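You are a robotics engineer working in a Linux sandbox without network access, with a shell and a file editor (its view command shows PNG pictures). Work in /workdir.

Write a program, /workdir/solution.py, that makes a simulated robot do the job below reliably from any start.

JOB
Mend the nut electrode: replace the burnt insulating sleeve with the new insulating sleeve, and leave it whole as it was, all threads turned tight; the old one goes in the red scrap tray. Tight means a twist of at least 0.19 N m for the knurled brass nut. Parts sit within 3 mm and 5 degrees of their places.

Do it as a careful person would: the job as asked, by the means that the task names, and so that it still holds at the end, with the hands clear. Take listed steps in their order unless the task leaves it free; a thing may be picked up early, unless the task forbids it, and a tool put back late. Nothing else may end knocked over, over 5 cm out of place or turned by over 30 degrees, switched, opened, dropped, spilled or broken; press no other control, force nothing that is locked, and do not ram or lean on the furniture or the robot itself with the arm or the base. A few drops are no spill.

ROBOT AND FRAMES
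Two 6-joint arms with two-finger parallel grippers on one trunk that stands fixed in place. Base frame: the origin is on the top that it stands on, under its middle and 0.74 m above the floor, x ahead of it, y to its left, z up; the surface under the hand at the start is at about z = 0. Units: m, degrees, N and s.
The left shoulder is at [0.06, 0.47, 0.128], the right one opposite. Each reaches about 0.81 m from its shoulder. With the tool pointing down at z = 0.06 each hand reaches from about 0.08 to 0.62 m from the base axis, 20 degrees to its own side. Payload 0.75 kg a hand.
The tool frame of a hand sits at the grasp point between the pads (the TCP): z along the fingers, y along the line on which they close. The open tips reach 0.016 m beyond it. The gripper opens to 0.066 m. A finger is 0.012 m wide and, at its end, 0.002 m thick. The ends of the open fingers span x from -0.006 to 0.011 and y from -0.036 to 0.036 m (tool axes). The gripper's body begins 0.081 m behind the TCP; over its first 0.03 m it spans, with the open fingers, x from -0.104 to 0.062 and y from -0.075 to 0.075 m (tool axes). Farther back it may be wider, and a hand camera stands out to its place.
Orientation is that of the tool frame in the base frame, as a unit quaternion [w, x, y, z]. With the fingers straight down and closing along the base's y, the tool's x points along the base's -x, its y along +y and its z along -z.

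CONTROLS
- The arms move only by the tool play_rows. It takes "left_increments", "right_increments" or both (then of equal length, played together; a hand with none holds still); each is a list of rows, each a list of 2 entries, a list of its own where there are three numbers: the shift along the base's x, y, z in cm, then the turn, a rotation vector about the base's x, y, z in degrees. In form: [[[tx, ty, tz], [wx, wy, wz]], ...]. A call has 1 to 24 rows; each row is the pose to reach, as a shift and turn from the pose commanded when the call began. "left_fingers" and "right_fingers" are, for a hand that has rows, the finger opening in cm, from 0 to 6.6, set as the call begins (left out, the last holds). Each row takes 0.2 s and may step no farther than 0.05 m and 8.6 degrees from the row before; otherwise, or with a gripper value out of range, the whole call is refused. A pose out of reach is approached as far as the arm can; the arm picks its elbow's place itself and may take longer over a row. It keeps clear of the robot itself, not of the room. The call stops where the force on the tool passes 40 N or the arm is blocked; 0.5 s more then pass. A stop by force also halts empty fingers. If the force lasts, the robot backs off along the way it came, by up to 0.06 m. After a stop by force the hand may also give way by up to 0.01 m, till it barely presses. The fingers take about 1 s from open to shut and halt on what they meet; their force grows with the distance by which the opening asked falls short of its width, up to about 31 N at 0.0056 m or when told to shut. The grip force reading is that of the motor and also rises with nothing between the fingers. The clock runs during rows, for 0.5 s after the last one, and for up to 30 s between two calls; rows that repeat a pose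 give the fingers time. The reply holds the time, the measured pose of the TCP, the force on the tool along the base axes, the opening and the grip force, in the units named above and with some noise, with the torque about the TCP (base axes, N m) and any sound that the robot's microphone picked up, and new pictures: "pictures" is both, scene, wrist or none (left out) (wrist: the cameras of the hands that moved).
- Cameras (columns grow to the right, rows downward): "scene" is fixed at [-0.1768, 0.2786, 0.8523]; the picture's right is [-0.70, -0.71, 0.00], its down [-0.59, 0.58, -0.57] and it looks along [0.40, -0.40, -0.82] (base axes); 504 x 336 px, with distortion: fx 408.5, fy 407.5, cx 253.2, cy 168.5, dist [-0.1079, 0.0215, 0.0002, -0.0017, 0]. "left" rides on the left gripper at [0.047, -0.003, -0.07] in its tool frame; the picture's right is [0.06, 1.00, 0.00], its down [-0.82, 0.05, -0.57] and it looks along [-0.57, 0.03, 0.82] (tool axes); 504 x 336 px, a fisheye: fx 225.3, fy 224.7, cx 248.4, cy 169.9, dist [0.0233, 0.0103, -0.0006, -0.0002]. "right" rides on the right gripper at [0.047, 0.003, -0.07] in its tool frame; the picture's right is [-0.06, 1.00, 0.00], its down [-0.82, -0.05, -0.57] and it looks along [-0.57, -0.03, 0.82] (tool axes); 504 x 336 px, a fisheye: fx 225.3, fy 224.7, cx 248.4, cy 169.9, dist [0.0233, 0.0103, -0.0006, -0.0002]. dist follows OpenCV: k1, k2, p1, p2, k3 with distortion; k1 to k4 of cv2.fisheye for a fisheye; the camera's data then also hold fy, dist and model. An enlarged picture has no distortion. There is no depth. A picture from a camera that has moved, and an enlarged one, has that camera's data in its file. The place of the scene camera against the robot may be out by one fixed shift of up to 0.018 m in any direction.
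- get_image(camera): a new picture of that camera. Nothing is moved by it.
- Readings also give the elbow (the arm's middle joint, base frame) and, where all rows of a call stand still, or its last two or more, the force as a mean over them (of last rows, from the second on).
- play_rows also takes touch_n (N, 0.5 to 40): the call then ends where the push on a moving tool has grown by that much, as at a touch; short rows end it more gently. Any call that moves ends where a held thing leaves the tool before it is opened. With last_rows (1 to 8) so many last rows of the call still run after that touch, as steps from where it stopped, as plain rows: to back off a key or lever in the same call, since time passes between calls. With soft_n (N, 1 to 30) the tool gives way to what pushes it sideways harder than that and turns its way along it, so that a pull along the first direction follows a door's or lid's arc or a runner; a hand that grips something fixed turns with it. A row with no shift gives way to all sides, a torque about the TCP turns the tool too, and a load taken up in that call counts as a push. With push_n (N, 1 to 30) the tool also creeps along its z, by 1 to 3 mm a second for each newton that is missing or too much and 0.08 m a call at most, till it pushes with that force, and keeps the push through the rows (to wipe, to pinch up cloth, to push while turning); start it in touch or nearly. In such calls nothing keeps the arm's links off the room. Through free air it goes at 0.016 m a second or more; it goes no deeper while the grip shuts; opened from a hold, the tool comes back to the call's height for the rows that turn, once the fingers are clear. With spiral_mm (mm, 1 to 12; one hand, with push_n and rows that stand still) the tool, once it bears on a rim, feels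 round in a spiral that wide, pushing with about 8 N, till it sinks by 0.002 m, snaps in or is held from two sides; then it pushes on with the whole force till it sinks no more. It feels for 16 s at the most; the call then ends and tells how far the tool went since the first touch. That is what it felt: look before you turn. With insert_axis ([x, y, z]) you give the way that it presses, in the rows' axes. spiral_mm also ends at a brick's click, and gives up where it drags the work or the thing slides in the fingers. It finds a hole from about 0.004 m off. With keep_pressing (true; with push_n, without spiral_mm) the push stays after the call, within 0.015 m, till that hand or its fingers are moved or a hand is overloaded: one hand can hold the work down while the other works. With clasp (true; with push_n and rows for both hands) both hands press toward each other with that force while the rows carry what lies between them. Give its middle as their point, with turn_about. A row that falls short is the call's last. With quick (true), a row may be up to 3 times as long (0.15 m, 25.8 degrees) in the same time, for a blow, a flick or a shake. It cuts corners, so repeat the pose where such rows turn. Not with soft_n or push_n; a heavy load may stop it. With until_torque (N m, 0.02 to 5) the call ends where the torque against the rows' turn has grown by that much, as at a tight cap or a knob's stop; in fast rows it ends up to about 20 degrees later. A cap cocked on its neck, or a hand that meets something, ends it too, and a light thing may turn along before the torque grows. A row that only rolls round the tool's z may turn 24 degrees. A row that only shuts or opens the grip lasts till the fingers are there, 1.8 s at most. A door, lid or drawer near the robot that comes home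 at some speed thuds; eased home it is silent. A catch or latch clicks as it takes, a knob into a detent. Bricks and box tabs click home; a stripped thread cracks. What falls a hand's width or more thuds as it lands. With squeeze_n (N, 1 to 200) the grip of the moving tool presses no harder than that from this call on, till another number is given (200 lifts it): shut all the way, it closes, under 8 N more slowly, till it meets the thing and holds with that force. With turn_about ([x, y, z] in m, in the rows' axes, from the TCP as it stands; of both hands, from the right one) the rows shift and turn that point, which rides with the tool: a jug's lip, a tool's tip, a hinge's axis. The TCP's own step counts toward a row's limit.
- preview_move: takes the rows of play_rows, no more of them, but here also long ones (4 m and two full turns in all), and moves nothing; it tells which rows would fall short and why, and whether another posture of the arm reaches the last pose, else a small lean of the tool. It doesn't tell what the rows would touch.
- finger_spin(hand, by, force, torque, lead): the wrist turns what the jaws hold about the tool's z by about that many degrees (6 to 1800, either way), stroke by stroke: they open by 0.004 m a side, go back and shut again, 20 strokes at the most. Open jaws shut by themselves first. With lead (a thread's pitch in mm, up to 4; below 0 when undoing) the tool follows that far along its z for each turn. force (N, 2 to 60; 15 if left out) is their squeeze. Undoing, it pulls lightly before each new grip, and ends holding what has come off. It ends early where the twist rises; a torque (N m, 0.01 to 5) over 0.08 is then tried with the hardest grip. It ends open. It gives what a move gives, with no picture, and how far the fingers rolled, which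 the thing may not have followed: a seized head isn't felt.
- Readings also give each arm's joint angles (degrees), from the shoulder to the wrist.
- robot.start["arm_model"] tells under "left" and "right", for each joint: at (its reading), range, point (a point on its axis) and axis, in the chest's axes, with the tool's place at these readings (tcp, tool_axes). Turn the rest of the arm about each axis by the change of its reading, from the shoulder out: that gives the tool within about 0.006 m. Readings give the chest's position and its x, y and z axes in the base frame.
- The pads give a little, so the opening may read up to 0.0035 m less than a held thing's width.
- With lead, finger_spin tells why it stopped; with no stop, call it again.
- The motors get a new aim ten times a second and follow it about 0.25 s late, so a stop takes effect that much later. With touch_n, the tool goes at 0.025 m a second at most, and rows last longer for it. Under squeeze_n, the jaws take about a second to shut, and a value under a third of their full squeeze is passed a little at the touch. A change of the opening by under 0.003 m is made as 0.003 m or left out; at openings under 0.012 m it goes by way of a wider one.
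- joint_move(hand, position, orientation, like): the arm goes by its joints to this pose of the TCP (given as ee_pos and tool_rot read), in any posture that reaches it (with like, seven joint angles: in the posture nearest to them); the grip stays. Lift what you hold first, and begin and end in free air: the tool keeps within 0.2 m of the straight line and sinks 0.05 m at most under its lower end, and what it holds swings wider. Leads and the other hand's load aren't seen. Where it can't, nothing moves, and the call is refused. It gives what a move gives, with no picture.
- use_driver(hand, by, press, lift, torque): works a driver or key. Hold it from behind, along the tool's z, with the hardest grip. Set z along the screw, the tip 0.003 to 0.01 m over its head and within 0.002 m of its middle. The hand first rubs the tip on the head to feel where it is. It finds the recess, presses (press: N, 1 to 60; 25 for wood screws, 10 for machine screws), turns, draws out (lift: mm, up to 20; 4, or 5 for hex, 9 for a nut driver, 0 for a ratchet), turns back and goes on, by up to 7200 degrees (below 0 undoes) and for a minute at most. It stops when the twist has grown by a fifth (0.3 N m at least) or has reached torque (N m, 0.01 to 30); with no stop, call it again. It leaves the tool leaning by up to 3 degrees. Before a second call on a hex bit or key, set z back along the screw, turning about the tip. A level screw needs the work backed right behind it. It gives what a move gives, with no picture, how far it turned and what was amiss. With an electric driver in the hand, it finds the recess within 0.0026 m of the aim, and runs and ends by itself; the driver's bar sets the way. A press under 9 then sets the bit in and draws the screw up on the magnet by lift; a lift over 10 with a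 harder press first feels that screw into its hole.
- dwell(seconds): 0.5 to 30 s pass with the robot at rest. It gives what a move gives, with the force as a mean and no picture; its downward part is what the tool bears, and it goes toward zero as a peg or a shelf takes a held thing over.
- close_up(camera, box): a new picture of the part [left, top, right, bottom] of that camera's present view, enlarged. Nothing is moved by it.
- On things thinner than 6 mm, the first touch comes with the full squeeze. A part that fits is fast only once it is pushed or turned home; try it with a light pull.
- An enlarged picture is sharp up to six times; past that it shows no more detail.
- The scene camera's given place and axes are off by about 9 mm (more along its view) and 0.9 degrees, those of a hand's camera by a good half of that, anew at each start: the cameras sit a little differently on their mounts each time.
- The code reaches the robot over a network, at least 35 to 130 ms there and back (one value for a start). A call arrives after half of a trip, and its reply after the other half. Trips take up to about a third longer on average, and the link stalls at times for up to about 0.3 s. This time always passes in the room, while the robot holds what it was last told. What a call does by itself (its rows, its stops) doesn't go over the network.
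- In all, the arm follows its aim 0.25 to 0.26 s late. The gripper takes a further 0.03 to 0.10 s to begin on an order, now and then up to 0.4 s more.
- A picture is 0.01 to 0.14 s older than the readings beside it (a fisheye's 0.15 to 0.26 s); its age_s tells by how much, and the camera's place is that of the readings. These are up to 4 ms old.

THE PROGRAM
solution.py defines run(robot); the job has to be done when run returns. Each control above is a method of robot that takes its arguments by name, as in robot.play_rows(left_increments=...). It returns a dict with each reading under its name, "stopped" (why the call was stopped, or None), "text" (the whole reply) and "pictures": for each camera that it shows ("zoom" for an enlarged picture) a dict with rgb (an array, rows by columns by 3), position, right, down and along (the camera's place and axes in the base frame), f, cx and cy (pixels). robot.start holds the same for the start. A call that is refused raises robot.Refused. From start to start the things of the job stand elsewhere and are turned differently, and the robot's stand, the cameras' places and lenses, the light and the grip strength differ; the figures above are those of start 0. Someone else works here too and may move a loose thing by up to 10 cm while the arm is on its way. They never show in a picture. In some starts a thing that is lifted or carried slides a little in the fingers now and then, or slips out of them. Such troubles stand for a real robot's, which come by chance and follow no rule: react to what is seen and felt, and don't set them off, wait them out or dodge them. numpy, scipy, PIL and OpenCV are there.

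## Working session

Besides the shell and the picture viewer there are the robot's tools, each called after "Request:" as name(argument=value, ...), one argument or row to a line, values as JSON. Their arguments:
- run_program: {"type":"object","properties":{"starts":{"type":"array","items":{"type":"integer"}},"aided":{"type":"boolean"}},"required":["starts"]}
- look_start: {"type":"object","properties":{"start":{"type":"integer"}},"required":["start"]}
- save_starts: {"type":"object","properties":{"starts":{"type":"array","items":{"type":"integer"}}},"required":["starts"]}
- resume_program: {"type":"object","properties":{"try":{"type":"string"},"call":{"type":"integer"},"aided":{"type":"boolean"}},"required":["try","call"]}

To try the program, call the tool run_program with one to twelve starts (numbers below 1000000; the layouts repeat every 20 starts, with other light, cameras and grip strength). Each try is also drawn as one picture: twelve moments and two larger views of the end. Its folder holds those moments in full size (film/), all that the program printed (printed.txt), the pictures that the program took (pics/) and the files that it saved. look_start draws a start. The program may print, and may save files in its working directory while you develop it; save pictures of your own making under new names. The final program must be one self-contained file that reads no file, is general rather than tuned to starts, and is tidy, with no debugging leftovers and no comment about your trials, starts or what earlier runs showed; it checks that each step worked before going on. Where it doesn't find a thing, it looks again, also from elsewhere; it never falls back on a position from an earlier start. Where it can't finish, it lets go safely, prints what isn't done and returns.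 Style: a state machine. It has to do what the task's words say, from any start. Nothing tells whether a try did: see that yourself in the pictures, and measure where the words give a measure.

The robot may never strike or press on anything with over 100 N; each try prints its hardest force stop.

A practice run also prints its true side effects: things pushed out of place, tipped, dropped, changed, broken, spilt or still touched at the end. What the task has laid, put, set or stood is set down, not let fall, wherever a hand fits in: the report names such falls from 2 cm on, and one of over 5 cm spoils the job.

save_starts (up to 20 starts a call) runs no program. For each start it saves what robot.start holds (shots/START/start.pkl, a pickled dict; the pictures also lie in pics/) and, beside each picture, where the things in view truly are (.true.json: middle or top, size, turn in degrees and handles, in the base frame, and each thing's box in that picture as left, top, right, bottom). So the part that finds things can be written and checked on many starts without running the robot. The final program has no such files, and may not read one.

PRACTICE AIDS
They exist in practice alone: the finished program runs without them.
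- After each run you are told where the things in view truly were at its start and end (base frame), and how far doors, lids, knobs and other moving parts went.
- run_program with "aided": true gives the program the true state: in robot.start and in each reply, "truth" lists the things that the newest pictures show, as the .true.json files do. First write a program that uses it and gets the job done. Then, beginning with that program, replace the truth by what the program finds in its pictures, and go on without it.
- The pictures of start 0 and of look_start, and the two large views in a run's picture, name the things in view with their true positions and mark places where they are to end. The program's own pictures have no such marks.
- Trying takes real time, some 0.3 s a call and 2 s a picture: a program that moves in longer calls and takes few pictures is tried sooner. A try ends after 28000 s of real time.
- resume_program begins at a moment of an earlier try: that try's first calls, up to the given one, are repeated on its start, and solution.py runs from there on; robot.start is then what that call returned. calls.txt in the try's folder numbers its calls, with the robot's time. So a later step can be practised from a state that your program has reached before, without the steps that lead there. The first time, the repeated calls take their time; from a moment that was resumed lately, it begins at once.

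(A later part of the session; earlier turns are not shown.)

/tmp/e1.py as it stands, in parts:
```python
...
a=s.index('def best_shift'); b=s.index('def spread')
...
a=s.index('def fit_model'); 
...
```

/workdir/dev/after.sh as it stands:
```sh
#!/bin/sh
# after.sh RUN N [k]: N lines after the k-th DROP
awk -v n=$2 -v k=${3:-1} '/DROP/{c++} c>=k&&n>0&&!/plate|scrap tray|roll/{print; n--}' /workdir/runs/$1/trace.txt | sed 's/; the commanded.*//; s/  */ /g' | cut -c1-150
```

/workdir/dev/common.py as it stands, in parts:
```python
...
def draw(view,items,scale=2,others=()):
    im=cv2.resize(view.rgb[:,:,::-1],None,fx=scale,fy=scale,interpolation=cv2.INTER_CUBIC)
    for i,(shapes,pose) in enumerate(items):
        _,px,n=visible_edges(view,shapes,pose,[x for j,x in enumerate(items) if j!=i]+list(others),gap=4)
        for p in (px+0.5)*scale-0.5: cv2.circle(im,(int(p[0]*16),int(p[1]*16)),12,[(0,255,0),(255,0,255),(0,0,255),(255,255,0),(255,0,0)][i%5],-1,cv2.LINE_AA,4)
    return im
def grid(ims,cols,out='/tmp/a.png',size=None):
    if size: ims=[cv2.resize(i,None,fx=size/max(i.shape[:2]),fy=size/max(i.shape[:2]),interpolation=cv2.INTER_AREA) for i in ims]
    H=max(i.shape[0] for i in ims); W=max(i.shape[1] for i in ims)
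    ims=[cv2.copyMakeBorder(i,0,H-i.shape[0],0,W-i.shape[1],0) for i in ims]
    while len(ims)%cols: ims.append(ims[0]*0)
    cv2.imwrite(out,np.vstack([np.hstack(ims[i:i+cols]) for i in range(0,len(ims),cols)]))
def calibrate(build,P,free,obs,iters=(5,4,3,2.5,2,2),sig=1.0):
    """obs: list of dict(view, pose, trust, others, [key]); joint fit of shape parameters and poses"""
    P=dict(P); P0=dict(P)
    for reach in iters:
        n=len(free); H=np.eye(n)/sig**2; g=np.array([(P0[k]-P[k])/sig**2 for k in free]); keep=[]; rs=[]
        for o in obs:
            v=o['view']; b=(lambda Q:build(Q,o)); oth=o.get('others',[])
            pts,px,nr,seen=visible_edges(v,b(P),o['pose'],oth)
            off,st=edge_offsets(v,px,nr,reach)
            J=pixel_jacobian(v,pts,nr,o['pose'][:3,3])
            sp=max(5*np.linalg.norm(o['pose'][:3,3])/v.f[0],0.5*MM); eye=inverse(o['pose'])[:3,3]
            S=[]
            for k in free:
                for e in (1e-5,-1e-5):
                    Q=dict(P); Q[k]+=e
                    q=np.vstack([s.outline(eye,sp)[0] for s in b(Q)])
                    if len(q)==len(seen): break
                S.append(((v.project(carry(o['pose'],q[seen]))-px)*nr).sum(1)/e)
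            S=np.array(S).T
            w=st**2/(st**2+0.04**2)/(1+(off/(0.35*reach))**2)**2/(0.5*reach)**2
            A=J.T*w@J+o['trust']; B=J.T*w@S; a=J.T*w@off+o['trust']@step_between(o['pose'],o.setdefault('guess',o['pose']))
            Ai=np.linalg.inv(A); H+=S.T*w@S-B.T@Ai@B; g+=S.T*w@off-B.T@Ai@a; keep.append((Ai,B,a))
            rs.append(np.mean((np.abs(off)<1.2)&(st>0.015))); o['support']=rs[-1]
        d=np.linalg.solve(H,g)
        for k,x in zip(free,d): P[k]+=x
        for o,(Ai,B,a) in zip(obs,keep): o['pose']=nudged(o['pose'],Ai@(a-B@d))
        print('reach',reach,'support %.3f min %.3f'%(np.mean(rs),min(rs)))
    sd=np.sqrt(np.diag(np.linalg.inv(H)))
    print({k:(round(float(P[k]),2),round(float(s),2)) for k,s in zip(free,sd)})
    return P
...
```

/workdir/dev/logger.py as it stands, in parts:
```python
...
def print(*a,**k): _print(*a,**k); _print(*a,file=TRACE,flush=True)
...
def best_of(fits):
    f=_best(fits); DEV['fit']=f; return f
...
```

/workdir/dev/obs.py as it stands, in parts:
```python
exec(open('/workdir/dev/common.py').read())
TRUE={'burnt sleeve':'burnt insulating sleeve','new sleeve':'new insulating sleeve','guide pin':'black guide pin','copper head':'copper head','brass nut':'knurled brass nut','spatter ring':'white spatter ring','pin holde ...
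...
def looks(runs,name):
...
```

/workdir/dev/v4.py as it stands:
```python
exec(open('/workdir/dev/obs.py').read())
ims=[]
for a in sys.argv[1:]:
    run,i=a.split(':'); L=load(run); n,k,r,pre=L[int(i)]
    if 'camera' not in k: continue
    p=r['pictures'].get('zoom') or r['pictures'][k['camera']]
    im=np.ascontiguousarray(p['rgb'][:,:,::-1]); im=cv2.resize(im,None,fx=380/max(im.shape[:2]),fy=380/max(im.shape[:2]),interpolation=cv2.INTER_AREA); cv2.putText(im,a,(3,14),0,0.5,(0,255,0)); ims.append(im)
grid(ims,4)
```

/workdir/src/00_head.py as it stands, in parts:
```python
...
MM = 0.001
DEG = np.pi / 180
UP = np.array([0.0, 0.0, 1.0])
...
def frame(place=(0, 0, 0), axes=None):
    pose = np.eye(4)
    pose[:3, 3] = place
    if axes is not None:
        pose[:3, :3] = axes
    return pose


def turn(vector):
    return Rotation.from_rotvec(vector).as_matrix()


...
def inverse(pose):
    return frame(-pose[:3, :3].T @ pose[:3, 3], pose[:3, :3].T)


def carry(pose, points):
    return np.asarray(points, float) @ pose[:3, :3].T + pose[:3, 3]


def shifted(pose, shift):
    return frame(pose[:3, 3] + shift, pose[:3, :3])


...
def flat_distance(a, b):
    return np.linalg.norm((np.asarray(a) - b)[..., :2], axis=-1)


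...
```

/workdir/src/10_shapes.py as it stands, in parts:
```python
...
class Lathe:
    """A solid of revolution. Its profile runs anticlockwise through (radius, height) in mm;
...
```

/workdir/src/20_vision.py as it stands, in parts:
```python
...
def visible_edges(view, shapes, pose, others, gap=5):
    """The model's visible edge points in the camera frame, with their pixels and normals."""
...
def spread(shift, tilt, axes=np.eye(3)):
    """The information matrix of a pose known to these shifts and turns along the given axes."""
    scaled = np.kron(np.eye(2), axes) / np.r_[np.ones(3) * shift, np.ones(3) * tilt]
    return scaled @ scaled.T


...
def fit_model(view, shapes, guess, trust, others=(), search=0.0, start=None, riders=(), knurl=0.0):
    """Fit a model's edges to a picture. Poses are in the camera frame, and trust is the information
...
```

Request:
run_program(
  starts=[172,173,174,175,176,177,178,179,180,184,187,189],
  aided=true,
)

```text
start 172: the program ran to its end; ended at 784 s after 666 calls; force stops 0; side effects: none; picture: runs/030_start172/film.png
truly, at the start (base frame, m): new insulating sleeve middle [0.327, 0.039, 0.019], turned 58.0 degrees; black guide pin middle [0.25, 0.02, 0.096], turned -90.0 degrees; copper head middle [0.25, 0.02, 0.087], turned -90.0 degrees; white spatter ring middle [0.25, 0.02, 0.087], turned -90.0 degrees; knurled brass nut middle [0.25, 0.02, 0.07], turned -90.0 degrees; scrap top [0.272, -0.207, 0.004], turned -96.0 degrees; red scrap tray middle [0.272, -0.207, 0.015], turned -96.0 degrees; pin holder middle [0.27, 0.16, 0.011], turned -90.0 degrees; leaflet middle [0.479, 0.115, 0.133], turned -86.0 degrees
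truly, at the end (base frame, m): black guide pin middle [0.25, 0.02, 0.096], turned -91.0 degrees; copper head middle [0.25, 0.021, 0.087], turned -89.0 degrees; white spatter ring middle [0.25, 0.021, 0.087], turned -86.0 degrees; knurled brass nut middle [0.25, 0.02, 0.07], turned -90.0 degrees; burnt insulating sleeve middle [0.271, -0.206, 0.023], turned -113.0 degrees; scrap top [0.272, -0.207, 0.004], turned -96.0 degrees; leaflet middle [0.479, 0.115, 0.133], turned -86.0 degrees; red scrap tray middle [0.272, -0.207, 0.015], turned -96.0 degrees; pin holder middle [0.27, 0.161, 0.011], turned -90.0 degrees
The electrode is mended.
real time 635

start 173: the program ran to its end; ended at 590 s after 439 calls; force stops 0; side effects: none; picture: runs/030_start173/film.png
truly, at the start (base frame, m): new insulating sleeve middle [0.035, 0.114, 0.019], turned -56.0 degrees; black guide pin middle [0.15, 0.02, 0.096], turned -90.0 degrees; copper head middle [0.15, 0.02, 0.087], turned -90.0 degrees; white spatter ring middle [0.15, 0.02, 0.087], turned -90.0 degrees; knurled brass nut middle [0.15, 0.02, 0.07], turned -90.0 degrees; scrap top [0.107, -0.156, 0.004], turned -115.0 degrees; leaflet middle [0.341, 0.07, 0.133], turned -86.0 degrees; pin holder middle [0.17, 0.16, 0.011], turned -90.0 degrees; red scrap tray middle [0.107, -0.156, 0.015], turned -115.0 degrees
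truly, at the end (base frame, m): new insulating sleeve middle [0.15, 0.02, 0.069], turned -122.0 degrees; black guide pin middle [0.204, 0.157, 0.009], turned 123.0 degrees; copper head middle [0.15, 0.232, 0.017], turned -85.0 degrees; white spatter ring middle [0.143, 0.092, 0.015], turned -61.0 degrees; knurled brass nut middle [0.095, 0.165, 0.01], turned -33.0 degrees; burnt insulating sleeve middle [0.107, -0.158, 0.023], turned -88.0 degrees; scrap top [0.107, -0.156, 0.004], turned -115.0 degrees; leaflet middle [0.341, 0.07, 0.133], turned -86.0 degrees; pin holder middle [0.17, 0.159, 0.011], turned -90.0 degrees
park: dropped spatter ring
park: dropped brass nut
holster: dropped guide pin
pick_up: the fingers met something on the way down to the guide pin
pick_up: the fingers met something on the way down to the guide pin
pick_up: the fingers met something on the way down to the guide pin
pick_up: the fingers met something on the way down to the guide pin
pick_up: the fingers met something on the way down to the guide pin
pick_up: the fingers met something on the way down to the guide pin
pick_up: the fingers met something on the way down to the guide pin
pick_up: the fingers met something on the way down to the guide pin
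Not done: the guide pin isn't fitted; the copper head isn't fitted; the brass nut isn't fitted; the spatter ring isn't fitted; the nut isn't tight
real time 532

start 174: the program ran to its end; ended at 856 s after 677 calls; force stops 0; side effects: none; picture: runs/030_start174/film.png
truly, at the start (base frame, m): new insulating sleeve middle [0.082, 0.006, 0.019], turned -145.0 degrees; black guide pin middle [0.3, -0.03, 0.096], turned -90.0 degrees; copper head middle [0.3, -0.03, 0.087], turned -90.0 degrees; white spatter ring middle [0.3, -0.03, 0.087], turned -90.0 degrees; knurled brass nut middle [0.3, -0.03, 0.07], turned -90.0 degrees; scrap top [0.202, -0.185, 0.004], turned -93.0 degrees; pin holder middle [0.32, 0.11, 0.011], turned -90.0 degrees; red scrap tray middle [0.202, -0.185, 0.015], turned -93.0 degrees; leaflet middle [0.512, -0.008, 0.133], turned -93.0 degrees
truly, at the end (base frame, m): new insulating sleeve middle [0.3, -0.03, 0.069], turned -81.0 degrees; black guide pin middle [0.3, -0.031, 0.096], turned -85.0 degrees; copper head middle [0.3, -0.031, 0.087], turned -87.0 degrees; white spatter ring middle [0.3, -0.031, 0.087], turned -92.0 degrees; knurled brass nut middle [0.3, -0.03, 0.07], turned -91.0 degrees; burnt insulating sleeve middle [0.204, -0.186, 0.023], turned -92.0 degrees; scrap top [0.202, -0.184, 0.004], turned -93.0 degrees; red scrap tray middle [0.202, -0.184, 0.015], turned -93.0 degrees; pin holder middle [0.32, 0.109, 0.011], turned -90.0 degrees; leaflet middle [0.512, -0.008, 0.133], turned -93.0 degrees
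park: dropped brass nut
park: dropped copper head
The electrode is mended.
real time 706

start 175: the program ran to its end; ended at 862 s after 700 calls; force stops 0; side effects: none; picture: runs/030_start175/film.png
truly, at the start (base frame, m): new insulating sleeve middle [0.15, -0.052, 0.019], turned -7.0 degrees; black guide pin middle [0.25, 0.02, 0.096], turned -90.0 degrees; copper head middle [0.25, 0.02, 0.087], turned -90.0 degrees; white spatter ring middle [0.25, 0.02, 0.087], turned -90.0 degrees; knurled brass nut middle [0.25, 0.02, 0.07], turned -90.0 degrees; scrap top [0.177, -0.234, 0.004], turned -104.0 degrees; leaflet middle [0.412, -0.026, 0.133], turned -88.0 degrees; pin holder middle [0.27, 0.16, 0.011], turned -90.0 degrees; red scrap tray middle [0.177, -0.234, 0.015], turned -104.0 degrees
truly, at the end (base frame, m): black guide pin middle [0.25, 0.02, 0.096], turned -87.0 degrees; copper head middle [0.25, 0.02, 0.087], turned -92.0 degrees; white spatter ring middle [0.249, 0.02, 0.087], turned -163.0 degrees; knurled brass nut middle [0.25, 0.02, 0.07], turned -104.0 degrees; burnt insulating sleeve middle [0.188, -0.213, 0.023], turned -112.0 degrees; scrap top [0.177, -0.234, 0.004], turned -104.0 degrees; pin holder middle [0.27, 0.16, 0.011], turned -90.0 degrees; red scrap tray middle [0.177, -0.234, 0.015], turned -104.0 degrees; leaflet middle [0.412, -0.026, 0.133], turned -88.0 degrees
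park: dropped spatter ring
fit: dropped brass nut
The electrode is mended.
real time 715

start 176: the program ran to its end; ended at 1077 s after 845 calls; force stops 0; side effects: none; picture: runs/030_start176/film.png
truly, at the start (base frame, m): new insulating sleeve middle [0.198, 0.091, 0.019], turned 109.0 degrees; black guide pin middle [0.25, -0.03, 0.096], turned -90.0 degrees; copper head middle [0.25, -0.03, 0.087], turned -90.0 degrees; white spatter ring middle [0.25, -0.03, 0.087], turned -90.0 degrees; knurled brass nut middle [0.25, -0.03, 0.07], turned -90.0 degrees; scrap top [0.274, -0.344, 0.004], turned -75.0 degrees; leaflet middle [0.421, 0.015, 0.133], turned -86.0 degrees; pin holder middle [0.27, 0.11, 0.011], turned -90.0 degrees; red scrap tray middle [0.274, -0.344, 0.015], turned -75.0 degrees
truly, at the end (base frame, m): new insulating sleeve middle [0.25, -0.03, 0.069], turned 112.0 degrees; black guide pin middle [0.25, -0.03, 0.096], turned -19.0 degrees; copper head middle [0.25, -0.03, 0.087], turned -91.0 degrees; white spatter ring middle [0.251, -0.03, 0.087], turned -49.0 degrees; knurled brass nut middle [0.25, -0.03, 0.07], turned 110.0 degrees; burnt insulating sleeve middle [0.299, -0.333, 0.023], turned -126.0 degrees; scrap top [0.274, -0.344, 0.004], turned -74.0 degrees; red scrap tray middle [0.274, -0.344, 0.015], turned -74.0 degrees; pin holder middle [0.269, 0.11, 0.011], turned -94.0 degrees; leaflet middle [0.421, 0.015, 0.133], turned -86.0 degrees
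park: dropped brass nut
fit: dropped guide pin
fit: dropped spatter ring
The electrode is mended.
real time 981

start 177: the program ran to its end; ended at 997 s after 784 calls; force stops 0; side effects: none; picture: runs/030_start177/film.png
truly, at the start (base frame, m): new insulating sleeve middle [0.129, -0.052, 0.019], turned -131.0 degrees; black guide pin middle [0.3, 0.02, 0.096], turned -90.0 degrees; copper head middle [0.3, 0.02, 0.087], turned -90.0 degrees; white spatter ring middle [0.3, 0.02, 0.087], turned -90.0 degrees; knurled brass nut middle [0.3, 0.02, 0.07], turned -90.0 degrees; scrap top [0.39, -0.249, 0.004], turned -88.0 degrees; pin holder middle [0.32, 0.16, 0.011], turned -90.0 degrees; leaflet middle [0.484, 0.127, 0.133], turned -98.0 degrees; red scrap tray middle [0.39, -0.249, 0.015], turned -88.0 degrees
truly, at the end (base frame, m): black guide pin middle [0.3, 0.02, 0.096], turned -89.0 degrees; copper head middle [0.3, 0.02, 0.087], turned 144.0 degrees; white spatter ring middle [0.3, 0.02, 0.087], turned -89.0 degrees; knurled brass nut middle [0.3, 0.02, 0.07], turned -105.0 degrees; burnt insulating sleeve middle [0.392, -0.252, 0.023], turned -133.0 degrees; scrap top [0.39, -0.249, 0.004], turned -88.0 degrees; red scrap tray middle [0.39, -0.249, 0.015], turned -88.0 degrees; leaflet middle [0.484, 0.127, 0.133], turned -98.0 degrees; pin holder middle [0.32, 0.16, 0.011], turned -90.0 degrees
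park: dropped brass nut
park: dropped copper head
pick_up: the copper head isn't where it should be
park: the copper head isn't where it should be
The electrode is mended.
real time 863

start 178: the program ran to its end; ended at 636 s after 512 calls; force stops 0; side effects: none; picture: runs/030_start178/film.png
truly, at the start (base frame, m): new insulating sleeve middle [0.195, 0.114, 0.019], turned -115.0 degrees; black guide pin middle [0.3, -0.03, 0.096], turned -90.0 degrees; copper head middle [0.3, -0.03, 0.087], turned -90.0 degrees; white spatter ring middle [0.3, -0.03, 0.087], turned -90.0 degrees; knurled brass nut middle [0.3, -0.03, 0.07], turned -90.0 degrees; scrap top [0.17, -0.26, 0.004], turned -95.0 degrees; pin holder middle [0.32, 0.11, 0.011], turned -90.0 degrees; leaflet middle [0.524, -0.069, 0.133], turned -98.0 degrees; red scrap tray middle [0.17, -0.26, 0.015], turned -95.0 degrees
truly, at the end (base frame, m): new insulating sleeve middle [0.3, -0.03, 0.069], turned -111.0 degrees; black guide pin middle [0.343, 0.04, 0.009], turned 68.0 degrees; copper head middle [0.182, 0.005, 0.017], turned -74.0 degrees; white spatter ring middle [0.259, -0.149, 0.007], turned -152.0 degrees; knurled brass nut middle [0.178, -0.065, 0.01], turned -70.0 degrees; burnt insulating sleeve middle [0.179, -0.23, 0.023], turned -89.0 degrees; scrap top [0.17, -0.259, 0.004], turned -95.0 degrees; leaflet middle [0.524, -0.069, 0.133], turned -98.0 degrees; red scrap tray middle [0.17, -0.259, 0.015], turned -95.0 degrees; pin holder middle [0.32, 0.11, 0.011], turned -90.0 degrees
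fit: dropped guide pin
pick_up: the fingers met something on the way down to the guide pin
pick_up: the fingers met something on the way down to the guide pin
pick_up: the fingers met something on the way down to the guide pin
pick_up: the fingers met something on the way down to the guide pin
pick_up: the fingers met something on the way down to the guide pin
pick_up: the fingers met something on the way down to the guide pin
pick_up: the fingers met something on the way down to the guide pin
Not done: the guide pin isn't fitted; the copper head isn't fitted; the brass nut isn't fitted; the spatter ring isn't fitted; the nut isn't tight
real time 535

start 179: the program ran to its end; ended at 799 s after 686 calls; force stops 0; side effects: none; picture: runs/030_start179/film.png
truly, at the start (base frame, m): new insulating sleeve middle [0.249, 0.05, 0.019], turned 38.0 degrees; black guide pin middle [0.25, -0.03, 0.096], turned -90.0 degrees; copper head middle [0.25, -0.03, 0.087], turned -90.0 degrees; white spatter ring middle [0.25, -0.03, 0.087], turned -90.0 degrees; knurled brass nut middle [0.25, -0.03, 0.07], turned -90.0 degrees; scrap top [0.141, -0.277, 0.004], turned -98.0 degrees; leaflet middle [0.473, 0.026, 0.133], turned -94.0 degrees; pin holder middle [0.27, 0.11, 0.011], turned -90.0 degrees; red scrap tray middle [0.141, -0.277, 0.015], turned -98.0 degrees
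truly, at the end (base frame, m): black guide pin middle [0.25, -0.03, 0.096], turned -89.0 degrees; copper head middle [0.25, -0.031, 0.087], turned -93.0 degrees; white spatter ring middle [0.25, -0.03, 0.087], turned -90.0 degrees; knurled brass nut middle [0.25, -0.03, 0.07], turned -78.0 degrees; burnt insulating sleeve middle [0.151, -0.249, 0.023], turned -92.0 degrees; scrap top [0.141, -0.276, 0.004], turned -98.0 degrees; red scrap tray middle [0.141, -0.276, 0.015], turned -98.0 degrees; leaflet middle [0.473, 0.026, 0.133], turned -94.0 degrees; pin holder middle [0.27, 0.111, 0.011], turned -90.0 degrees
The electrode is mended.
real time 624

start 180: the program ran to its end; ended at 1270 s after 1032 calls; force stops 0; side effects: none; picture: runs/030_start180/film.png
truly, at the start (base frame, m): new insulating sleeve middle [0.189, 0.099, 0.019], turned -161.0 degrees; black guide pin middle [0.25, 0.02, 0.096], turned -90.0 degrees; copper head middle [0.25, 0.02, 0.087], turned -90.0 degrees; white spatter ring middle [0.25, 0.02, 0.087], turned -90.0 degrees; knurled brass nut middle [0.25, 0.02, 0.07], turned -90.0 degrees; scrap top [0.162, -0.273, 0.004], turned -72.0 degrees; leaflet middle [0.476, 0.051, 0.133], turned -93.0 degrees; pin holder middle [0.27, 0.16, 0.011], turned -90.0 degrees; red scrap tray middle [0.162, -0.273, 0.015], turned -72.0 degrees
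truly, at the end (base frame, m): black guide pin middle [0.25, 0.019, 0.096], turned -64.0 degrees; copper head middle [0.251, 0.019, 0.087], turned -164.0 degrees; white spatter ring middle [0.129, 0.058, 0.007], turned -118.0 degrees; knurled brass nut middle [0.177, 0.123, 0.01], turned -87.0 degrees; burnt insulating sleeve middle [0.175, -0.246, 0.023], turned -99.0 degrees; scrap top [0.162, -0.273, 0.004], turned -72.0 degrees; pin holder middle [0.27, 0.161, 0.011], turned -90.0 degrees; leaflet middle [0.476, 0.051, 0.133], turned -93.0 degrees; red scrap tray middle [0.162, -0.273, 0.015], turned -72.0 degrees
park: dropped brass nut
fit: dropped copper head
park: the copper head isn't where it should be
fit: the brass nut doesn't go home
fit: the brass nut doesn't go home
fit: the brass nut doesn't go home
fit: the brass nut doesn't go home
fit: the brass nut doesn't go home
fit: the brass nut doesn't go home
fit: the brass nut doesn't go home
fit: the brass nut doesn't go home
Not done: the brass nut isn't fitted; the spatter ring isn't fitted; the nut isn't tight
real time 1333

start 184: the program ran to its end; ended at 890 s after 705 calls; force stops 0; side effects: none; picture: runs/030_start184/film.png
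truly, at the start (base frame, m): new insulating sleeve middle [0.203, 0.157, 0.019], turned 107.0 degrees; black guide pin middle [0.25, -0.03, 0.096], turned -90.0 degrees; copper head middle [0.25, -0.03, 0.087], turned -90.0 degrees; white spatter ring middle [0.25, -0.03, 0.087], turned -90.0 degrees; knurled brass nut middle [0.25, -0.03, 0.07], turned -90.0 degrees; scrap top [0.217, -0.231, 0.004], turned -107.0 degrees; leaflet middle [0.447, -0.116, 0.133], turned -83.0 degrees; pin holder middle [0.27, 0.11, 0.011], turned -90.0 degrees; red scrap tray middle [0.217, -0.231, 0.015], turned -107.0 degrees
truly, at the end (base frame, m): new insulating sleeve middle [0.25, -0.03, 0.069], turned 107.0 degrees; black guide pin middle [0.25, -0.03, 0.096], turned -64.0 degrees; copper head middle [0.25, -0.03, 0.087], turned -90.0 degrees; white spatter ring middle [0.25, -0.029, 0.087], turned -82.0 degrees; knurled brass nut middle [0.25, -0.03, 0.07], turned -39.0 degrees; burnt insulating sleeve middle [0.226, -0.221, 0.023], turned -104.0 degrees; scrap top [0.217, -0.231, 0.004], turned -107.0 degrees; leaflet middle [0.447, -0.116, 0.133], turned -83.0 degrees; red scrap tray middle [0.217, -0.231, 0.015], turned -107.0 degrees; pin holder middle [0.27, 0.109, 0.011], turned -90.0 degrees
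park: dropped spatter ring
park: dropped brass nut
The electrode is mended.
real time 782

start 187: the program ran to its end; ended at 829 s after 667 calls; force stops 0; side effects: none; picture: runs/030_start187/film.png
truly, at the start (base frame, m): new insulating sleeve middle [0.105, 0.043, 0.019], turned -129.0 degrees; black guide pin middle [0.2, 0.02, 0.096], turned -90.0 degrees; copper head middle [0.2, 0.02, 0.087], turned -90.0 degrees; white spatter ring middle [0.2, 0.02, 0.087], turned -90.0 degrees; knurled brass nut middle [0.2, 0.02, 0.07], turned -90.0 degrees; scrap top [0.147, -0.287, 0.004], turned -115.0 degrees; leaflet middle [0.439, 0.082, 0.133], turned -87.0 degrees; pin holder middle [0.22, 0.16, 0.011], turned -90.0 degrees; red scrap tray middle [0.147, -0.287, 0.015], turned -115.0 degrees
truly, at the end (base frame, m): black guide pin middle [0.2, 0.02, 0.096], turned -90.0 degrees; copper head middle [0.2, 0.02, 0.087], turned -108.0 degrees; white spatter ring middle [0.2, 0.02, 0.087], turned -84.0 degrees; knurled brass nut middle [0.2, 0.02, 0.07], turned 59.0 degrees; burnt insulating sleeve middle [0.16, -0.259, 0.023], turned -100.0 degrees; scrap top [0.148, -0.286, 0.004], turned -115.0 degrees; leaflet middle [0.439, 0.082, 0.133], turned -87.0 degrees; red scrap tray middle [0.148, -0.286, 0.015], turned -115.0 degrees; pin holder middle [0.221, 0.16, 0.011], turned -90.0 degrees
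park: dropped brass nut
The electrode is mended.
real time 743

start 189: the program ran to its end; ended at 906 s after 752 calls; force stops 0; side effects: none; picture: runs/030_start189/film.png
truly, at the start (base frame, m): new insulating sleeve middle [0.198, -0.083, 0.019], turned 25.0 degrees; black guide pin middle [0.25, 0.02, 0.096], turned -90.0 degrees; copper head middle [0.25, 0.02, 0.087], turned -90.0 degrees; white spatter ring middle [0.25, 0.02, 0.087], turned -90.0 degrees; knurled brass nut middle [0.25, 0.02, 0.07], turned -90.0 degrees; scrap top [0.216, -0.296, 0.004], turned -78.0 degrees; pin holder middle [0.27, 0.16, 0.011], turned -90.0 degrees; leaflet middle [0.469, -0.046, 0.133], turned -85.0 degrees; red scrap tray middle [0.216, -0.296, 0.015], turned -78.0 degrees
truly, at the end (base frame, m): black guide pin middle [0.25, 0.02, 0.096], turned -87.0 degrees; copper head middle [0.25, 0.02, 0.087], turned -89.0 degrees; white spatter ring middle [0.25, 0.02, 0.087], turned -88.0 degrees; knurled brass nut middle [0.25, 0.02, 0.07], turned -169.0 degrees; burnt insulating sleeve middle [0.234, -0.277, 0.023], turned -110.0 degrees; scrap top [0.216, -0.296, 0.004], turned -78.0 degrees; red scrap tray middle [0.216, -0.296, 0.015], turned -78.0 degrees; pin holder middle [0.27, 0.16, 0.011], turned -90.0 degrees; leaflet middle [0.469, -0.046, 0.133], turned -85.0 degrees
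park: dropped brass nut
The electrode is mended.
real time 759
```

```bash
cd /workdir; dev/after.sh 030_start180 200 2 | grep -v "heading\|glide True\|NOT see guide" | head -48 | cut -c1-130; echo; for s in 173 178; do grep -v "scrap tray\|plate\|roll" runs/030_start$s/trace.txt | sed 's/  */ /g' | cut -c1-150 | grep -B6 "^pick_up: the fingers" | head -21; done
```

```text
 402 DROP copper head from [209. 4. 144.] E [249. 17. 0.]
 402 ! ['heard: thud']
fit: dropped copper head
 404 == recover copper head t=489
 409 == search copper head t=495
 412 NOT see copper head -0.03(0.47) n320 [-1.94 4.03 0.88] lean 15.7 at [248.24 18.55 71.09] T [0.148, 0.006] z-0.008 tilt 95 yaw
 416 see copper head 0.68 n523 [-0.63 -5.82 -7.41] lean 94.2 at [151.54 15.55 8.91] T [0.148, 0.006] z-0.008 tilt 95 yaw 169.0
 416 found copper head [151.54 15.55 8.91] was False T [0.148, 0.006] z-0.008 tilt 95 yaw 169.0
 416 == pick_up copper head t=508
 420 see copper head 0.68 [0.88 1.86 5.58] lean 93.4 at [152.42 17.41 14.49] T [0.148, 0.006] z-0.008 tilt 95 yaw 169.0
 429 shut copper head 26.4 hold [24.35 0. 9.23] askew -93 j [ 81. 33. 82. -4. 65. -31.]
 430 == park copper head t=534
 434 see copper head held 0.57 [-0.37 -0.02 0.63] lean 90.2 at [108.94 186.27 85.67] T [0.095, 0.183] z0.065 tilt 92 yaw 120.0
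 435 see copper head held 0.66 n240 [-0.36 -0.04 0.59] lean 90.2 at [108.94 186.25 85.63] T [0.095, 0.183] z0.065 tilt 92 yaw 120.
 445 glide False 7 miss [0.72 0.27 8.6 ] push 11.4
 449 NOT see copper head 0.16 [-0.25 2.88 -3.67] lean 89.9 at [110.46 188.15 9.2 ] T [0.129, 0.198] z-0.007 tilt 95 yaw 65.0
 450 NOT see copper head 0.22 n80 [1.89 6.9 0.9 ] lean 71.2 at [113.64 194.27 8.98] T [0.129, 0.198] z-0.007 tilt 95 yaw 65.0
park: the copper head isn't where it should be
 450 == recover copper head t=565
 453 == search copper head t=572
 456 NOT see copper head -0.05(0.46) n320 [0.35 3.92 3.42] lean 22.0 at [250.62 15.77 74.26] T [0.129, 0.198] z-0.007 tilt 95 yaw 
 460 see copper head 0.65 n523 [ 1.16 -1.58 -2.34] lean 94.8 at [111.73 198.99 13.71] T [0.129, 0.198] z-0.007 tilt 95 yaw 65.0
 460 found copper head [111.73 198.99 13.71] was False T [0.129, 0.198] z-0.007 tilt 95 yaw 65.0
 460 == pick_up copper head t=586
 465 see copper head 0.88 [-1.21 -1.12 2.82] lean 95.6 at [110.52 197.88 16.52] T [0.129, 0.198] z-0.007 tilt 95 yaw 65.0
 473 shut copper head 25.8 hold [-12.76 0. 23.73] askew 50 j [ 55. 23. 115. 27. 81. -150.]
 474 == park copper head t=612
 477 see copper head held 0.86 [ 0.32 -0.01 -0.05] lean 2.1 at [108.96 187.04 70.26] T [0.109, 0.19] z0.069 tilt 2 yaw 176.0
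 485 glide False 6 miss [ 0.54 0.51 12.92] push 10.7
 489 see copper head 0.90 [-0.19 0.4 0.41] lean 0.5 at [110.36 185.9 0.41] T [0.111, 0.19] z0.0 tilt 0 yaw 175.0
 489 == pick_up copper head t=630
 494 see copper head 0.80 [-0.28 0.99 -0.42] lean 0.2 at [110.08 186.89 -0.42] T [0.111, 0.19] z0.0 tilt 0 yaw 175.0
 503 shut copper head 25.6 hold [ 3.72 0. 32.41] askew -0 j [ 81. 1. 130. -3. 49. 3.]
 504 == fit copper head t=647
 508 see copper head held 0.90 [ 0.16 -0.15 0.15] lean 0.5 at [247.47 16.32 145.14] T [0.248, 0.019] z0.145 tilt 0 yaw -173.0
 527 glide False 19 miss [ 0.64 -0.66 12.32] push 10.8
 531 see copper head 0.80 [ 0.87 -0.33 0.09] lean 0.3 at [249.81 16.66 70.09] T [0.251, 0.02] z0.07 tilt 0 yaw -173.0
 531 == pick_up brass nut t=673
 536 see brass nut 0.48 [ 0.76 -0.41 -0.11] lean 0.1 at [220.21 106.83 -0.11] T [0.221, 0.11] z0.0 tilt 180 yaw -43.0
 537 see brass nut 0.51 n80 [ 0.6 -0.71 0.88] lean 2.0 at [220.05 106.53 0.88] T [0.221, 0.11] z0.0 tilt 180 yaw -43.0
 547 glide False 10 miss [ 2.1 -4.89 1.83] push 7.5
 548 shut brass nut 42.4 hold [ 9.77 0. 22.8 ] askew -2 j [ 67. 19. 106. -3. 54. 1.]
 549 == fit brass nut t=692
 553 see brass nut held 0.57 [-0.27 -0.03 0.05] lean 0.8 at [250.56 16.71 144.69] T [0.252, 0.02] z0.145 tilt 180 yaw -44.0
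 554 see brass nut held 0.53 n240 [-0.48 -0.24 -0.15] lean 1.9 at [250.36 16.5 144.49] T [0.252, 0.02] z0.145 tilt 180 yaw -44.0
 572 glide False 18 miss [-0.09 -0.08 19.97] push 8.9
 573 see brass nut held 0.66 [-0.12 0.28 -0.05] lean 0.7 at [248.68 17.2 73.92] T [0.25, 0.02] z0.074 tilt 180 yaw -41.0
 574 WIGGLE 0.8 sank 0.2 push 6.2

 347 glide False 11 miss [ 0.21 -0.31 12.27] push 7.6
 351 see new sleeve 0.90 [-0.03 0.13 1.21] lean 0.3 at [146.35 16.91 51.21] T [0.15, 0.02] z0.05 tilt 0 yaw -122.0
 351 == pick_up guide pin t=484
 351 heading -147 twist -79 tilt 0 gap -16 room gap 13 at [189. 145. 19.]
 356 see guide pin 0.77 [-0.95 -1.83 1.14] lean 88.7 at [224.42 166.66 7.7 ] T [0.204, 0.156] z-0.003 tilt 90 yaw 123.0
 359 glide False 3 miss [ 0.04 -1. 18.08] push 10.3
pick_up: the fingers met something on the way down to the guide pin
 359 == recover guide pin t=494
 362 == pick_up guide pin t=498
 362 heading -148 twist -79 tilt 0 gap -15 room gap 14 at [188. 143. 20.]
 366 NOT see guide pin 0.23 [ 2.16 -0.92 4.68] lean 87.1 at [226.59 165.74 12.38] T [0.204, 0.156] z-0.003 tilt 90 yaw 123.0
 367 see guide pin 0.75 n80 [ 1.19 0.42 -1.97] lean 91.8 at [225.61 167.08 10.74] T [0.204, 0.156] z-0.003 tilt 90 yaw 123.0
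 370 glide False 3 miss [ 0.53 -1.28 17.21] push 13.7
pick_up: the fingers met something on the way down to the guide pin
 370 == recover guide pin t=506
 373 == pick_up guide pin t=511
 373 heading -148 twist -79 tilt 0 gap -15 room gap 14 at [189. 144. 21.]
 377 NOT see guide pin 0.24 [ 1.5 -2.35 -1.21] lean 87.8 at [227.12 164.73 9.52] T [0.204, 0.156] z-0.003 tilt 90 yaw 123.0
 378 see guide pin 0.79 n80 [-0.17 -0.21 -1.19] lean 91.3 at [225.45 166.87 9.55] T [0.204, 0.156] z-0.003 tilt 90 yaw 123.0
 382 glide False 4 miss [ 0.39 -0.95 18.17] push 9.9
pick_up: the fingers met something on the way down to the guide pin
 399 == pick_up guide pin t=506
 402 heading 157 twist -145 tilt 0 gap -7 room gap 66 at [338. 29. 24.]
 406 NOT see guide pin 0.13 n1 [ 0.22 -4.87 0.64] lean 0.2 at [352.04 -13.25 0.64] T [0.343, 0.04] z-0.003 tilt 90 yaw 68.0
 408 see guide pin 0.83 [ 5.5 6.15 -3.19] lean 90.5 at [310.34 49.66 9.08] T [0.343, 0.04] z-0.003 tilt 90 yaw 68.0
 410 see guide pin 0.77 [-0.97 0.35 -0.58] lean 91.4 at [309.37 50.01 8.51] T [0.343, 0.04] z-0.003 tilt 90 yaw 68.0
 417 glide False 7 miss [ 0.44 -0.35 8.85] push 9.1
pick_up: the fingers met something on the way down to the guide pin
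--
 420 == pick_up guide pin t=544
 420 heading -22 twist 34 tilt 0 gap -6 room gap 18 at [350. 33. 19.]
 424 NOT see guide pin 0.21 n2 [-0.21 -1.23 0.09] lean 0.0 at [313.12 108.18 20.69] T [0.343, 0.04] z-0.003 tilt 90 yaw 68.0
 425 NOT see guide pin 0.20 n1 [ 1.53 -7.22 0.25] lean 0.1 at [321.99 -6.94 12.25] T [0.343, 0.04] z-0.003 tilt 90 yaw 68.0
 427 see guide pin 0.85 [-0.03 0.14 -1.42] lean 90.4 at [309.34 50.15 7.08] T [0.343, 0.04] z-0.003 tilt 90 yaw 68.0
 433 glide False 6 miss [-0.5 0.09 9.57] push 11.5
pick_up: the fingers met something on the way down to the guide pin
--
 436 == pick_up guide pin t=565
 436 heading -22 twist 34 tilt 0 gap -6 room gap 18 at [350. 34. 18.]
 439 NOT see guide pin 0.20 n2 [-3.11 -2.39 -0.07] lean 0.0 at [310.22 107.02 3.93] T [0.343, 0.04] z-0.003 tilt 90 yaw 68.0
 440 NOT see guide pin 0.14 n1 [ 7.31 0.15 -0.73] lean 0.1 at [347.14 -0.01 -0.73] T [0.343, 0.04] z-0.003 tilt 90 yaw 68.0
 442 see guide pin 0.87 [ 0.58 -0.48 0.84] lean 90.2 at [309.92 49.67 7.92] T [0.343, 0.04] z-0.003 tilt 90 yaw 68.0
```

```bash
cd /workdir && dev/after.sh 030_start180 14 1 | cut -c1-140; grep -h "see brass nut" runs/030_*/trace.txt | grep -v "tilt 180" | grep -v NOT | awk '{for(i=1;i<=NF;i++) if($i ~ /^0\.[0-9][0-9](\(|$)/){print substr($i,1,3); break}}' | sort | uniq -c; grep -h "see brass nut.*n523" runs/030_*/trace.txt | sed 's/  */ /g' | cut -c1-140; python3 dev/v4.py 030_start180:536 030_start180:553 030_start180:416 030_start180:434
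```

```text
 155 DROP brass nut from [235. 65. 145.] E [251. 17. 0.]
 155 ! ['heard: thud']
park: dropped brass nut
 157 == recover brass nut t=218
 162 == search brass nut t=226
 165 NOT see brass nut 0.05(0.43) n360 [-3.4 1.62 -2.55] lean 6.3 at [248.04 18.63 57.45] T [0.221, 0.11] z0.0 tilt 180 yaw -43.0
 169 see brass nut 0.67 n523 [ 3.77 -6.3 -10.91] lean 143.5 at [221.44 109.25 18.02] T [0.221, 0.11] z0.0 tilt 180 yaw -43.0
 169 found brass nut [221.44 109.25 18.02] was False T [0.221, 0.11] z0.0 tilt 180 yaw -43.0
 169 == take_off copper head t=237
 169 heading -67 twist 0 tilt 0 gap 18 room gap 101 at [253. 14. 102.]
 172 see copper head 0.76 [-0.01 0.37 -0.06] lean 0.3 at [251.55 17.35 69.94] T [0.25, 0.02] z0.07 tilt 0 yaw -90.0
 181 glide True 9 miss [ 0.45 0.64 -2.04] push 1.3
 182 shut copper head 26.2 hold [ 2.58 0. 28.97] askew 1 j [68. 30. 71. -3. 79. 4.]
 182 == lift_clear copper head t=258
      6 0.5
     35 0.6
     39 0.7
     49 0.8
      8 0.9
 180 see brass nut 0.95 n523 [ 0.49 -0.65 -1.59] lean 7.6 at [ 92.69 161.04 1.81] T [0.095, 0.165] z0.0 tilt 0 yaw -33.0
 177 see brass nut 0.92 n523 [-6.7 4.32 -0.97] lean 0.4 at [ 330.24 -155.07 -0.97] T [0.333, -0.152] z0.0 tilt 0 yaw 151.0
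 457 see brass nut 0.91 n523 [ 2.29 0.23 -0.07] lean 2.2 at [156.92 184.53 -0.07] T [0.158, 0.183] z0.0 tilt 0 yaw -108.0
 176 see brass nut 0.94 n523 [ 2.9 0.77 -0.48] lean 0.6 at [ 209.87 -148.53 -0.48] T [0.214, -0.15] z0.0 tilt 0 yaw -159.0
 173 see brass nut 0.81 n523 [ 1.8 0.25 -0.31] lean 0.9 at [176.24 40.48 -0.31] T [0.176, 0.041] z0.0 tilt 0 yaw -120.0
 169 see brass nut 0.67 n523 [ 3.77 -6.3 -10.91] lean 143.5 at [221.44 109.25 18.02] T [0.221, 0.11] z0.0 tilt 180 yaw -43.0
 167 see brass nut 0.79 n523 [-1.02 1.76 0.19] lean 30.1 at [149.86 -76.24 10.28] T [0.159, -0.076] z-0.002 tilt 29 yaw 19.0
 171 see brass nut 0.81 n523 [ 5.18 5.7 -0.52] lean 1.8 at [125.19 174.43 -0.52] T [0.133, 0.176] z0.0 tilt 0 yaw 36.0
 193 see brass nut 0.59 n523 [ 1.2 -1.2 -3.63] lean 178.9 at [228.6 231.74 16.47] T [0.23, 0.233] z0.0 tilt 180 yaw 112.0
```

```bash
cd /workdir && cat > dev/w3.py <<'EOF'
exec(open('/workdir/dev/obs.py').read())
ims=[]
name=sys.argv[1]; t=TH[name]
want={(a.split(':')[0],int(a.split(':')[1])) for a in sys.argv[2:]}
for o in looks(sorted({r for r,_ in want}),name):
    if (o['run'],o['i']) not in want: continue
    back=o['back']; v=o['view']; g=o['guess0']; mid=carry(g,t.middle)
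    tilt=o['truth']['tilt']
    if tilt>170: G=[frame(mid+UP*(t.height/2+dz*MM),turn([np.pi-1e-3,0,0])) for dz in (-8,-4,0,4)]
    else: G=[shifted(g,UP*dz*MM) for dz in (-4,0,4)]
    trust=spread([8*MM,8*MM,3*MM],1*DEG if tilt>170 else 5*DEG,back[:3,:3])
    f=best_of(fit_model(v,t.shapes,back@q,trust,o['others'],12*MM,knurl=t.knurl) for q in G)
    print(o['i'],f.support,(inverse(back)@f.pose)[:3,3]*1000,o['truth']['foot_top_z'])
    ims+=[v.rgb[:,:,::-1].copy(),draw(v,[(t.shapes,f.pose)],2,o['others'])]
grid(ims,4,size=470)
EOF
python3 dev/w3.py 'brass nut' 030_start180:536 030_start180:553 030_start180:573 030_start180:169
```

```text
169 0.6445497630331753 [222.106 107.728  17.36 ] [0.0, 0.02]
536 0.6182795698924731 [220.262 106.666  19.479] [0.0, 0.02]
553 0.6862068965517242 [251.219  16.226 164.166] [0.145, 0.165]
573 0.7385321100917431 [248.689  17.108  93.913] [0.074, 0.094]
```

View /tmp/a.png

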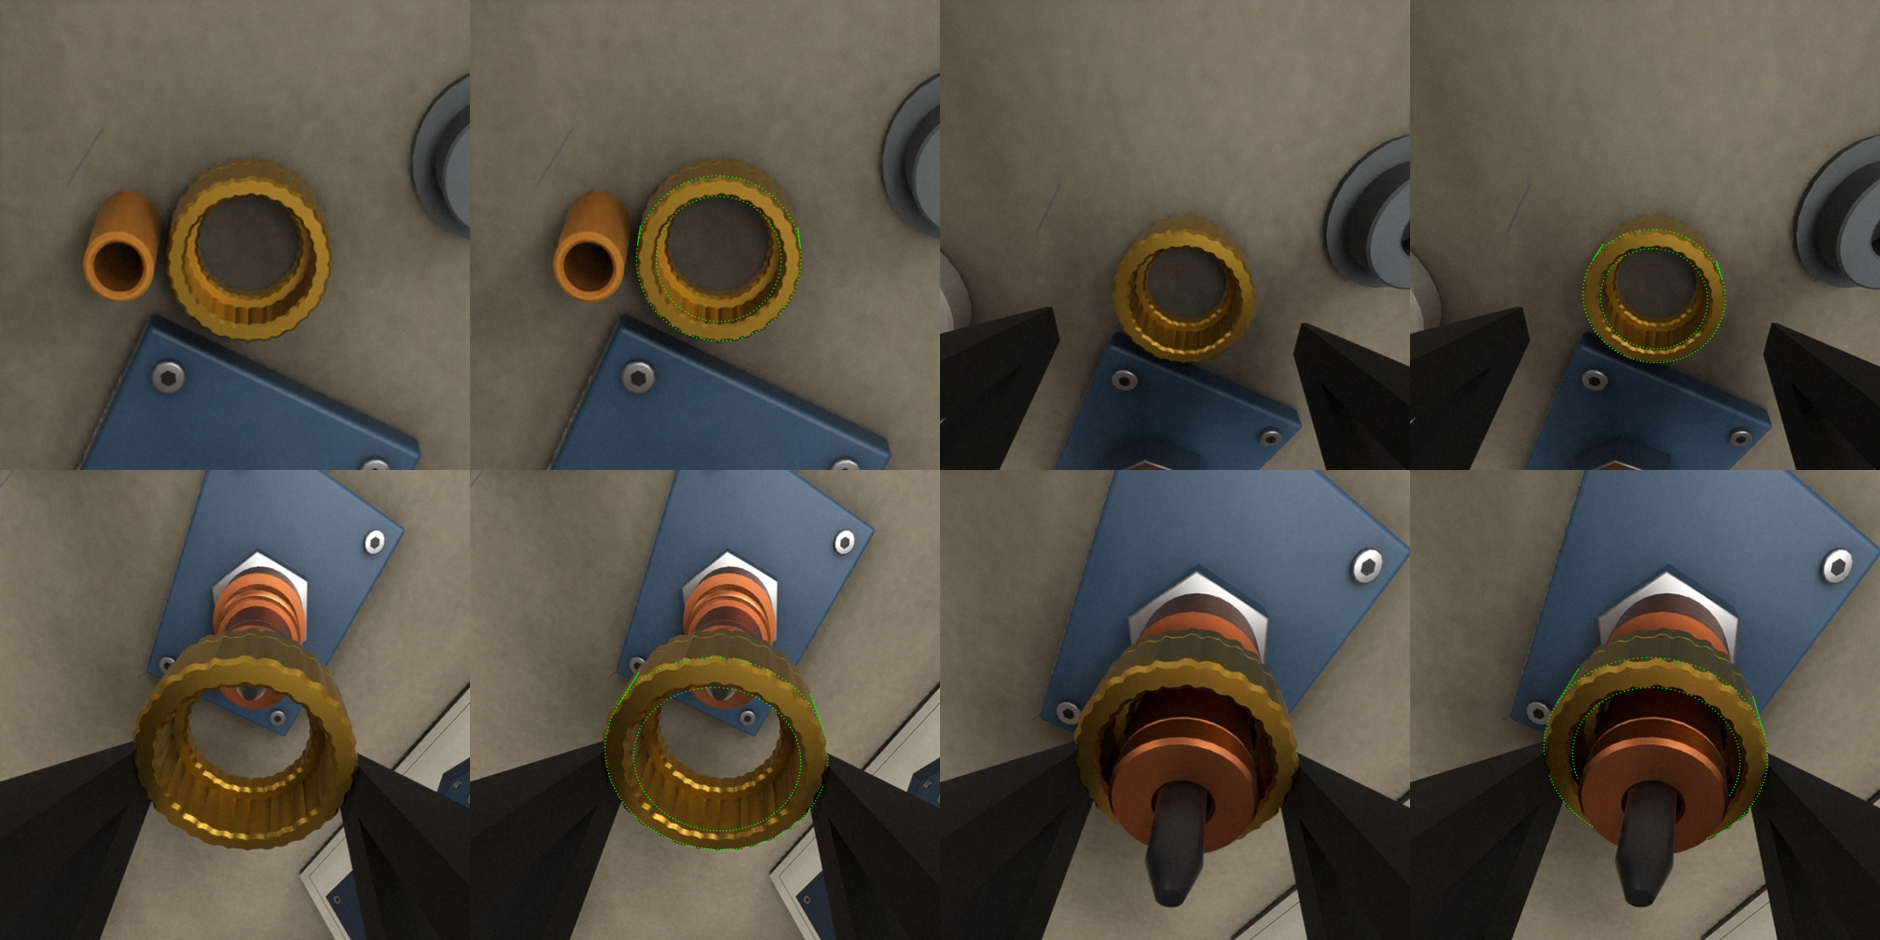

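```bash
cd /workdir && python3 - <<'EOF'
s=open('dev/common.py').read()
s=s.replace("pts,px,nr,seen=visible_edges(v,b(P),o['pose'],oth)","pts,px,nr,seen=visible_edges4(v,b(P),o['pose'],oth)")
s+='''
import inspect as _i
_s=open('/workdir/src/20_vision.py').read(); _s=_s[_s.index('def visible_edges'):_s.index('def slopes_across')].replace('def visible_edges','def visible_edges4').replace('along[seen, ::-1] * [1, -1]','along[seen, ::-1] * [1, -1], seen'); exec(_s)
'''
open('dev/common.py','w').write(s)
EOF
cat > dev/w4.py <<'EOF'
exec(open('/workdir/dev/obs.py').read())
t=TH['brass nut']; obs=[]
for o in looks(['030_start180','030_start189'],'brass nut'):
    if o['truth']['tilt']<175 or len(o['guesses'])!=3 and o['state']!='search': continue
    z0=o['truth']['foot_top_z'][0]
    if 0.03<z0<0.12 or (o['state']=='search' and flat_distance(o['guess0'][:3,3],o['E'][:3,3])<0.02): continue
    back=o['back']; mid=carry(o['guess0'],t.middle); g=frame([mid[0],mid[1],z0+t.height],turn([np.pi-1e-3,0,0]))
    o['trust']=spread([8*MM,8*MM,1*MM],1*DEG,back[:3,:3]); f=fit_model(o['view'],t.shapes,back@g,o['trust'],o['others'],12*MM,knurl=t.knurl)
    o['pose']=f.pose; obs.append(o); print(o['run'],o['i'],'%.2f'%f.support,z0,end='; ')
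    if len(obs)>15: break
def build(P,o): return [Lathe([(P['ri'],P['zi']),(18.2,0,0),(21.2,0,0),(P['ro'],P['zo']),(22.3,18.6,0),(21.55,20),(14.95,20.1),(14.2,19.2,0),(P['rl'],P['zl']),(16.9,13.5,0)])]
P=calibrate(build,dict(ri=16.9,zi=1.6,ro=22.25,zo=1,rl=14.2,zl=14),['ri','zi','rl','zl'],obs,iters=(8,6,5,4,3,3))
grid([draw(o['view'],[(build(P,o),o['pose'])],2,o['others']) for o in obs[::max(1,len(obs)//4)][:4]],4,size=470)
EOF
python3 dev/w4.py
```

```text
030_start180 169 0.64 0.0; 030_start180 536 0.61 0.0; 030_start180 553 0.68 0.145; 030_start180 612 0.76 0.145; 030_start180 670 0.74 0.147; 030_start180 729 0.71 0.146; 030_start180 801 0.70 0.0; 030_start180 805 0.64 0.0; 030_start180 820 0.67 0.144; 030_start180 875 0.67 0.146; 030_start180 929 0.70 0.145; 030_start180 983 0.64 0.146; 030_start180 1030 0.71 0.0; 030_start189 193 0.48 0.0; 030_start189 450 0.55 0.0; reach 8 support 0.515 min 0.389
reach 6 support 0.576 min 0.483
reach 5 support 0.665 min 0.568
reach 4 support 0.715 min 0.623
reach 3 support 0.757 min 0.648
reach 3 support 0.763 min 0.619
{'ri': (17.35, 0.02), 'zi': (0.91, 0.03), 'rl': (14.19, 0.03), 'zl': (13.14, 0.06)}
```

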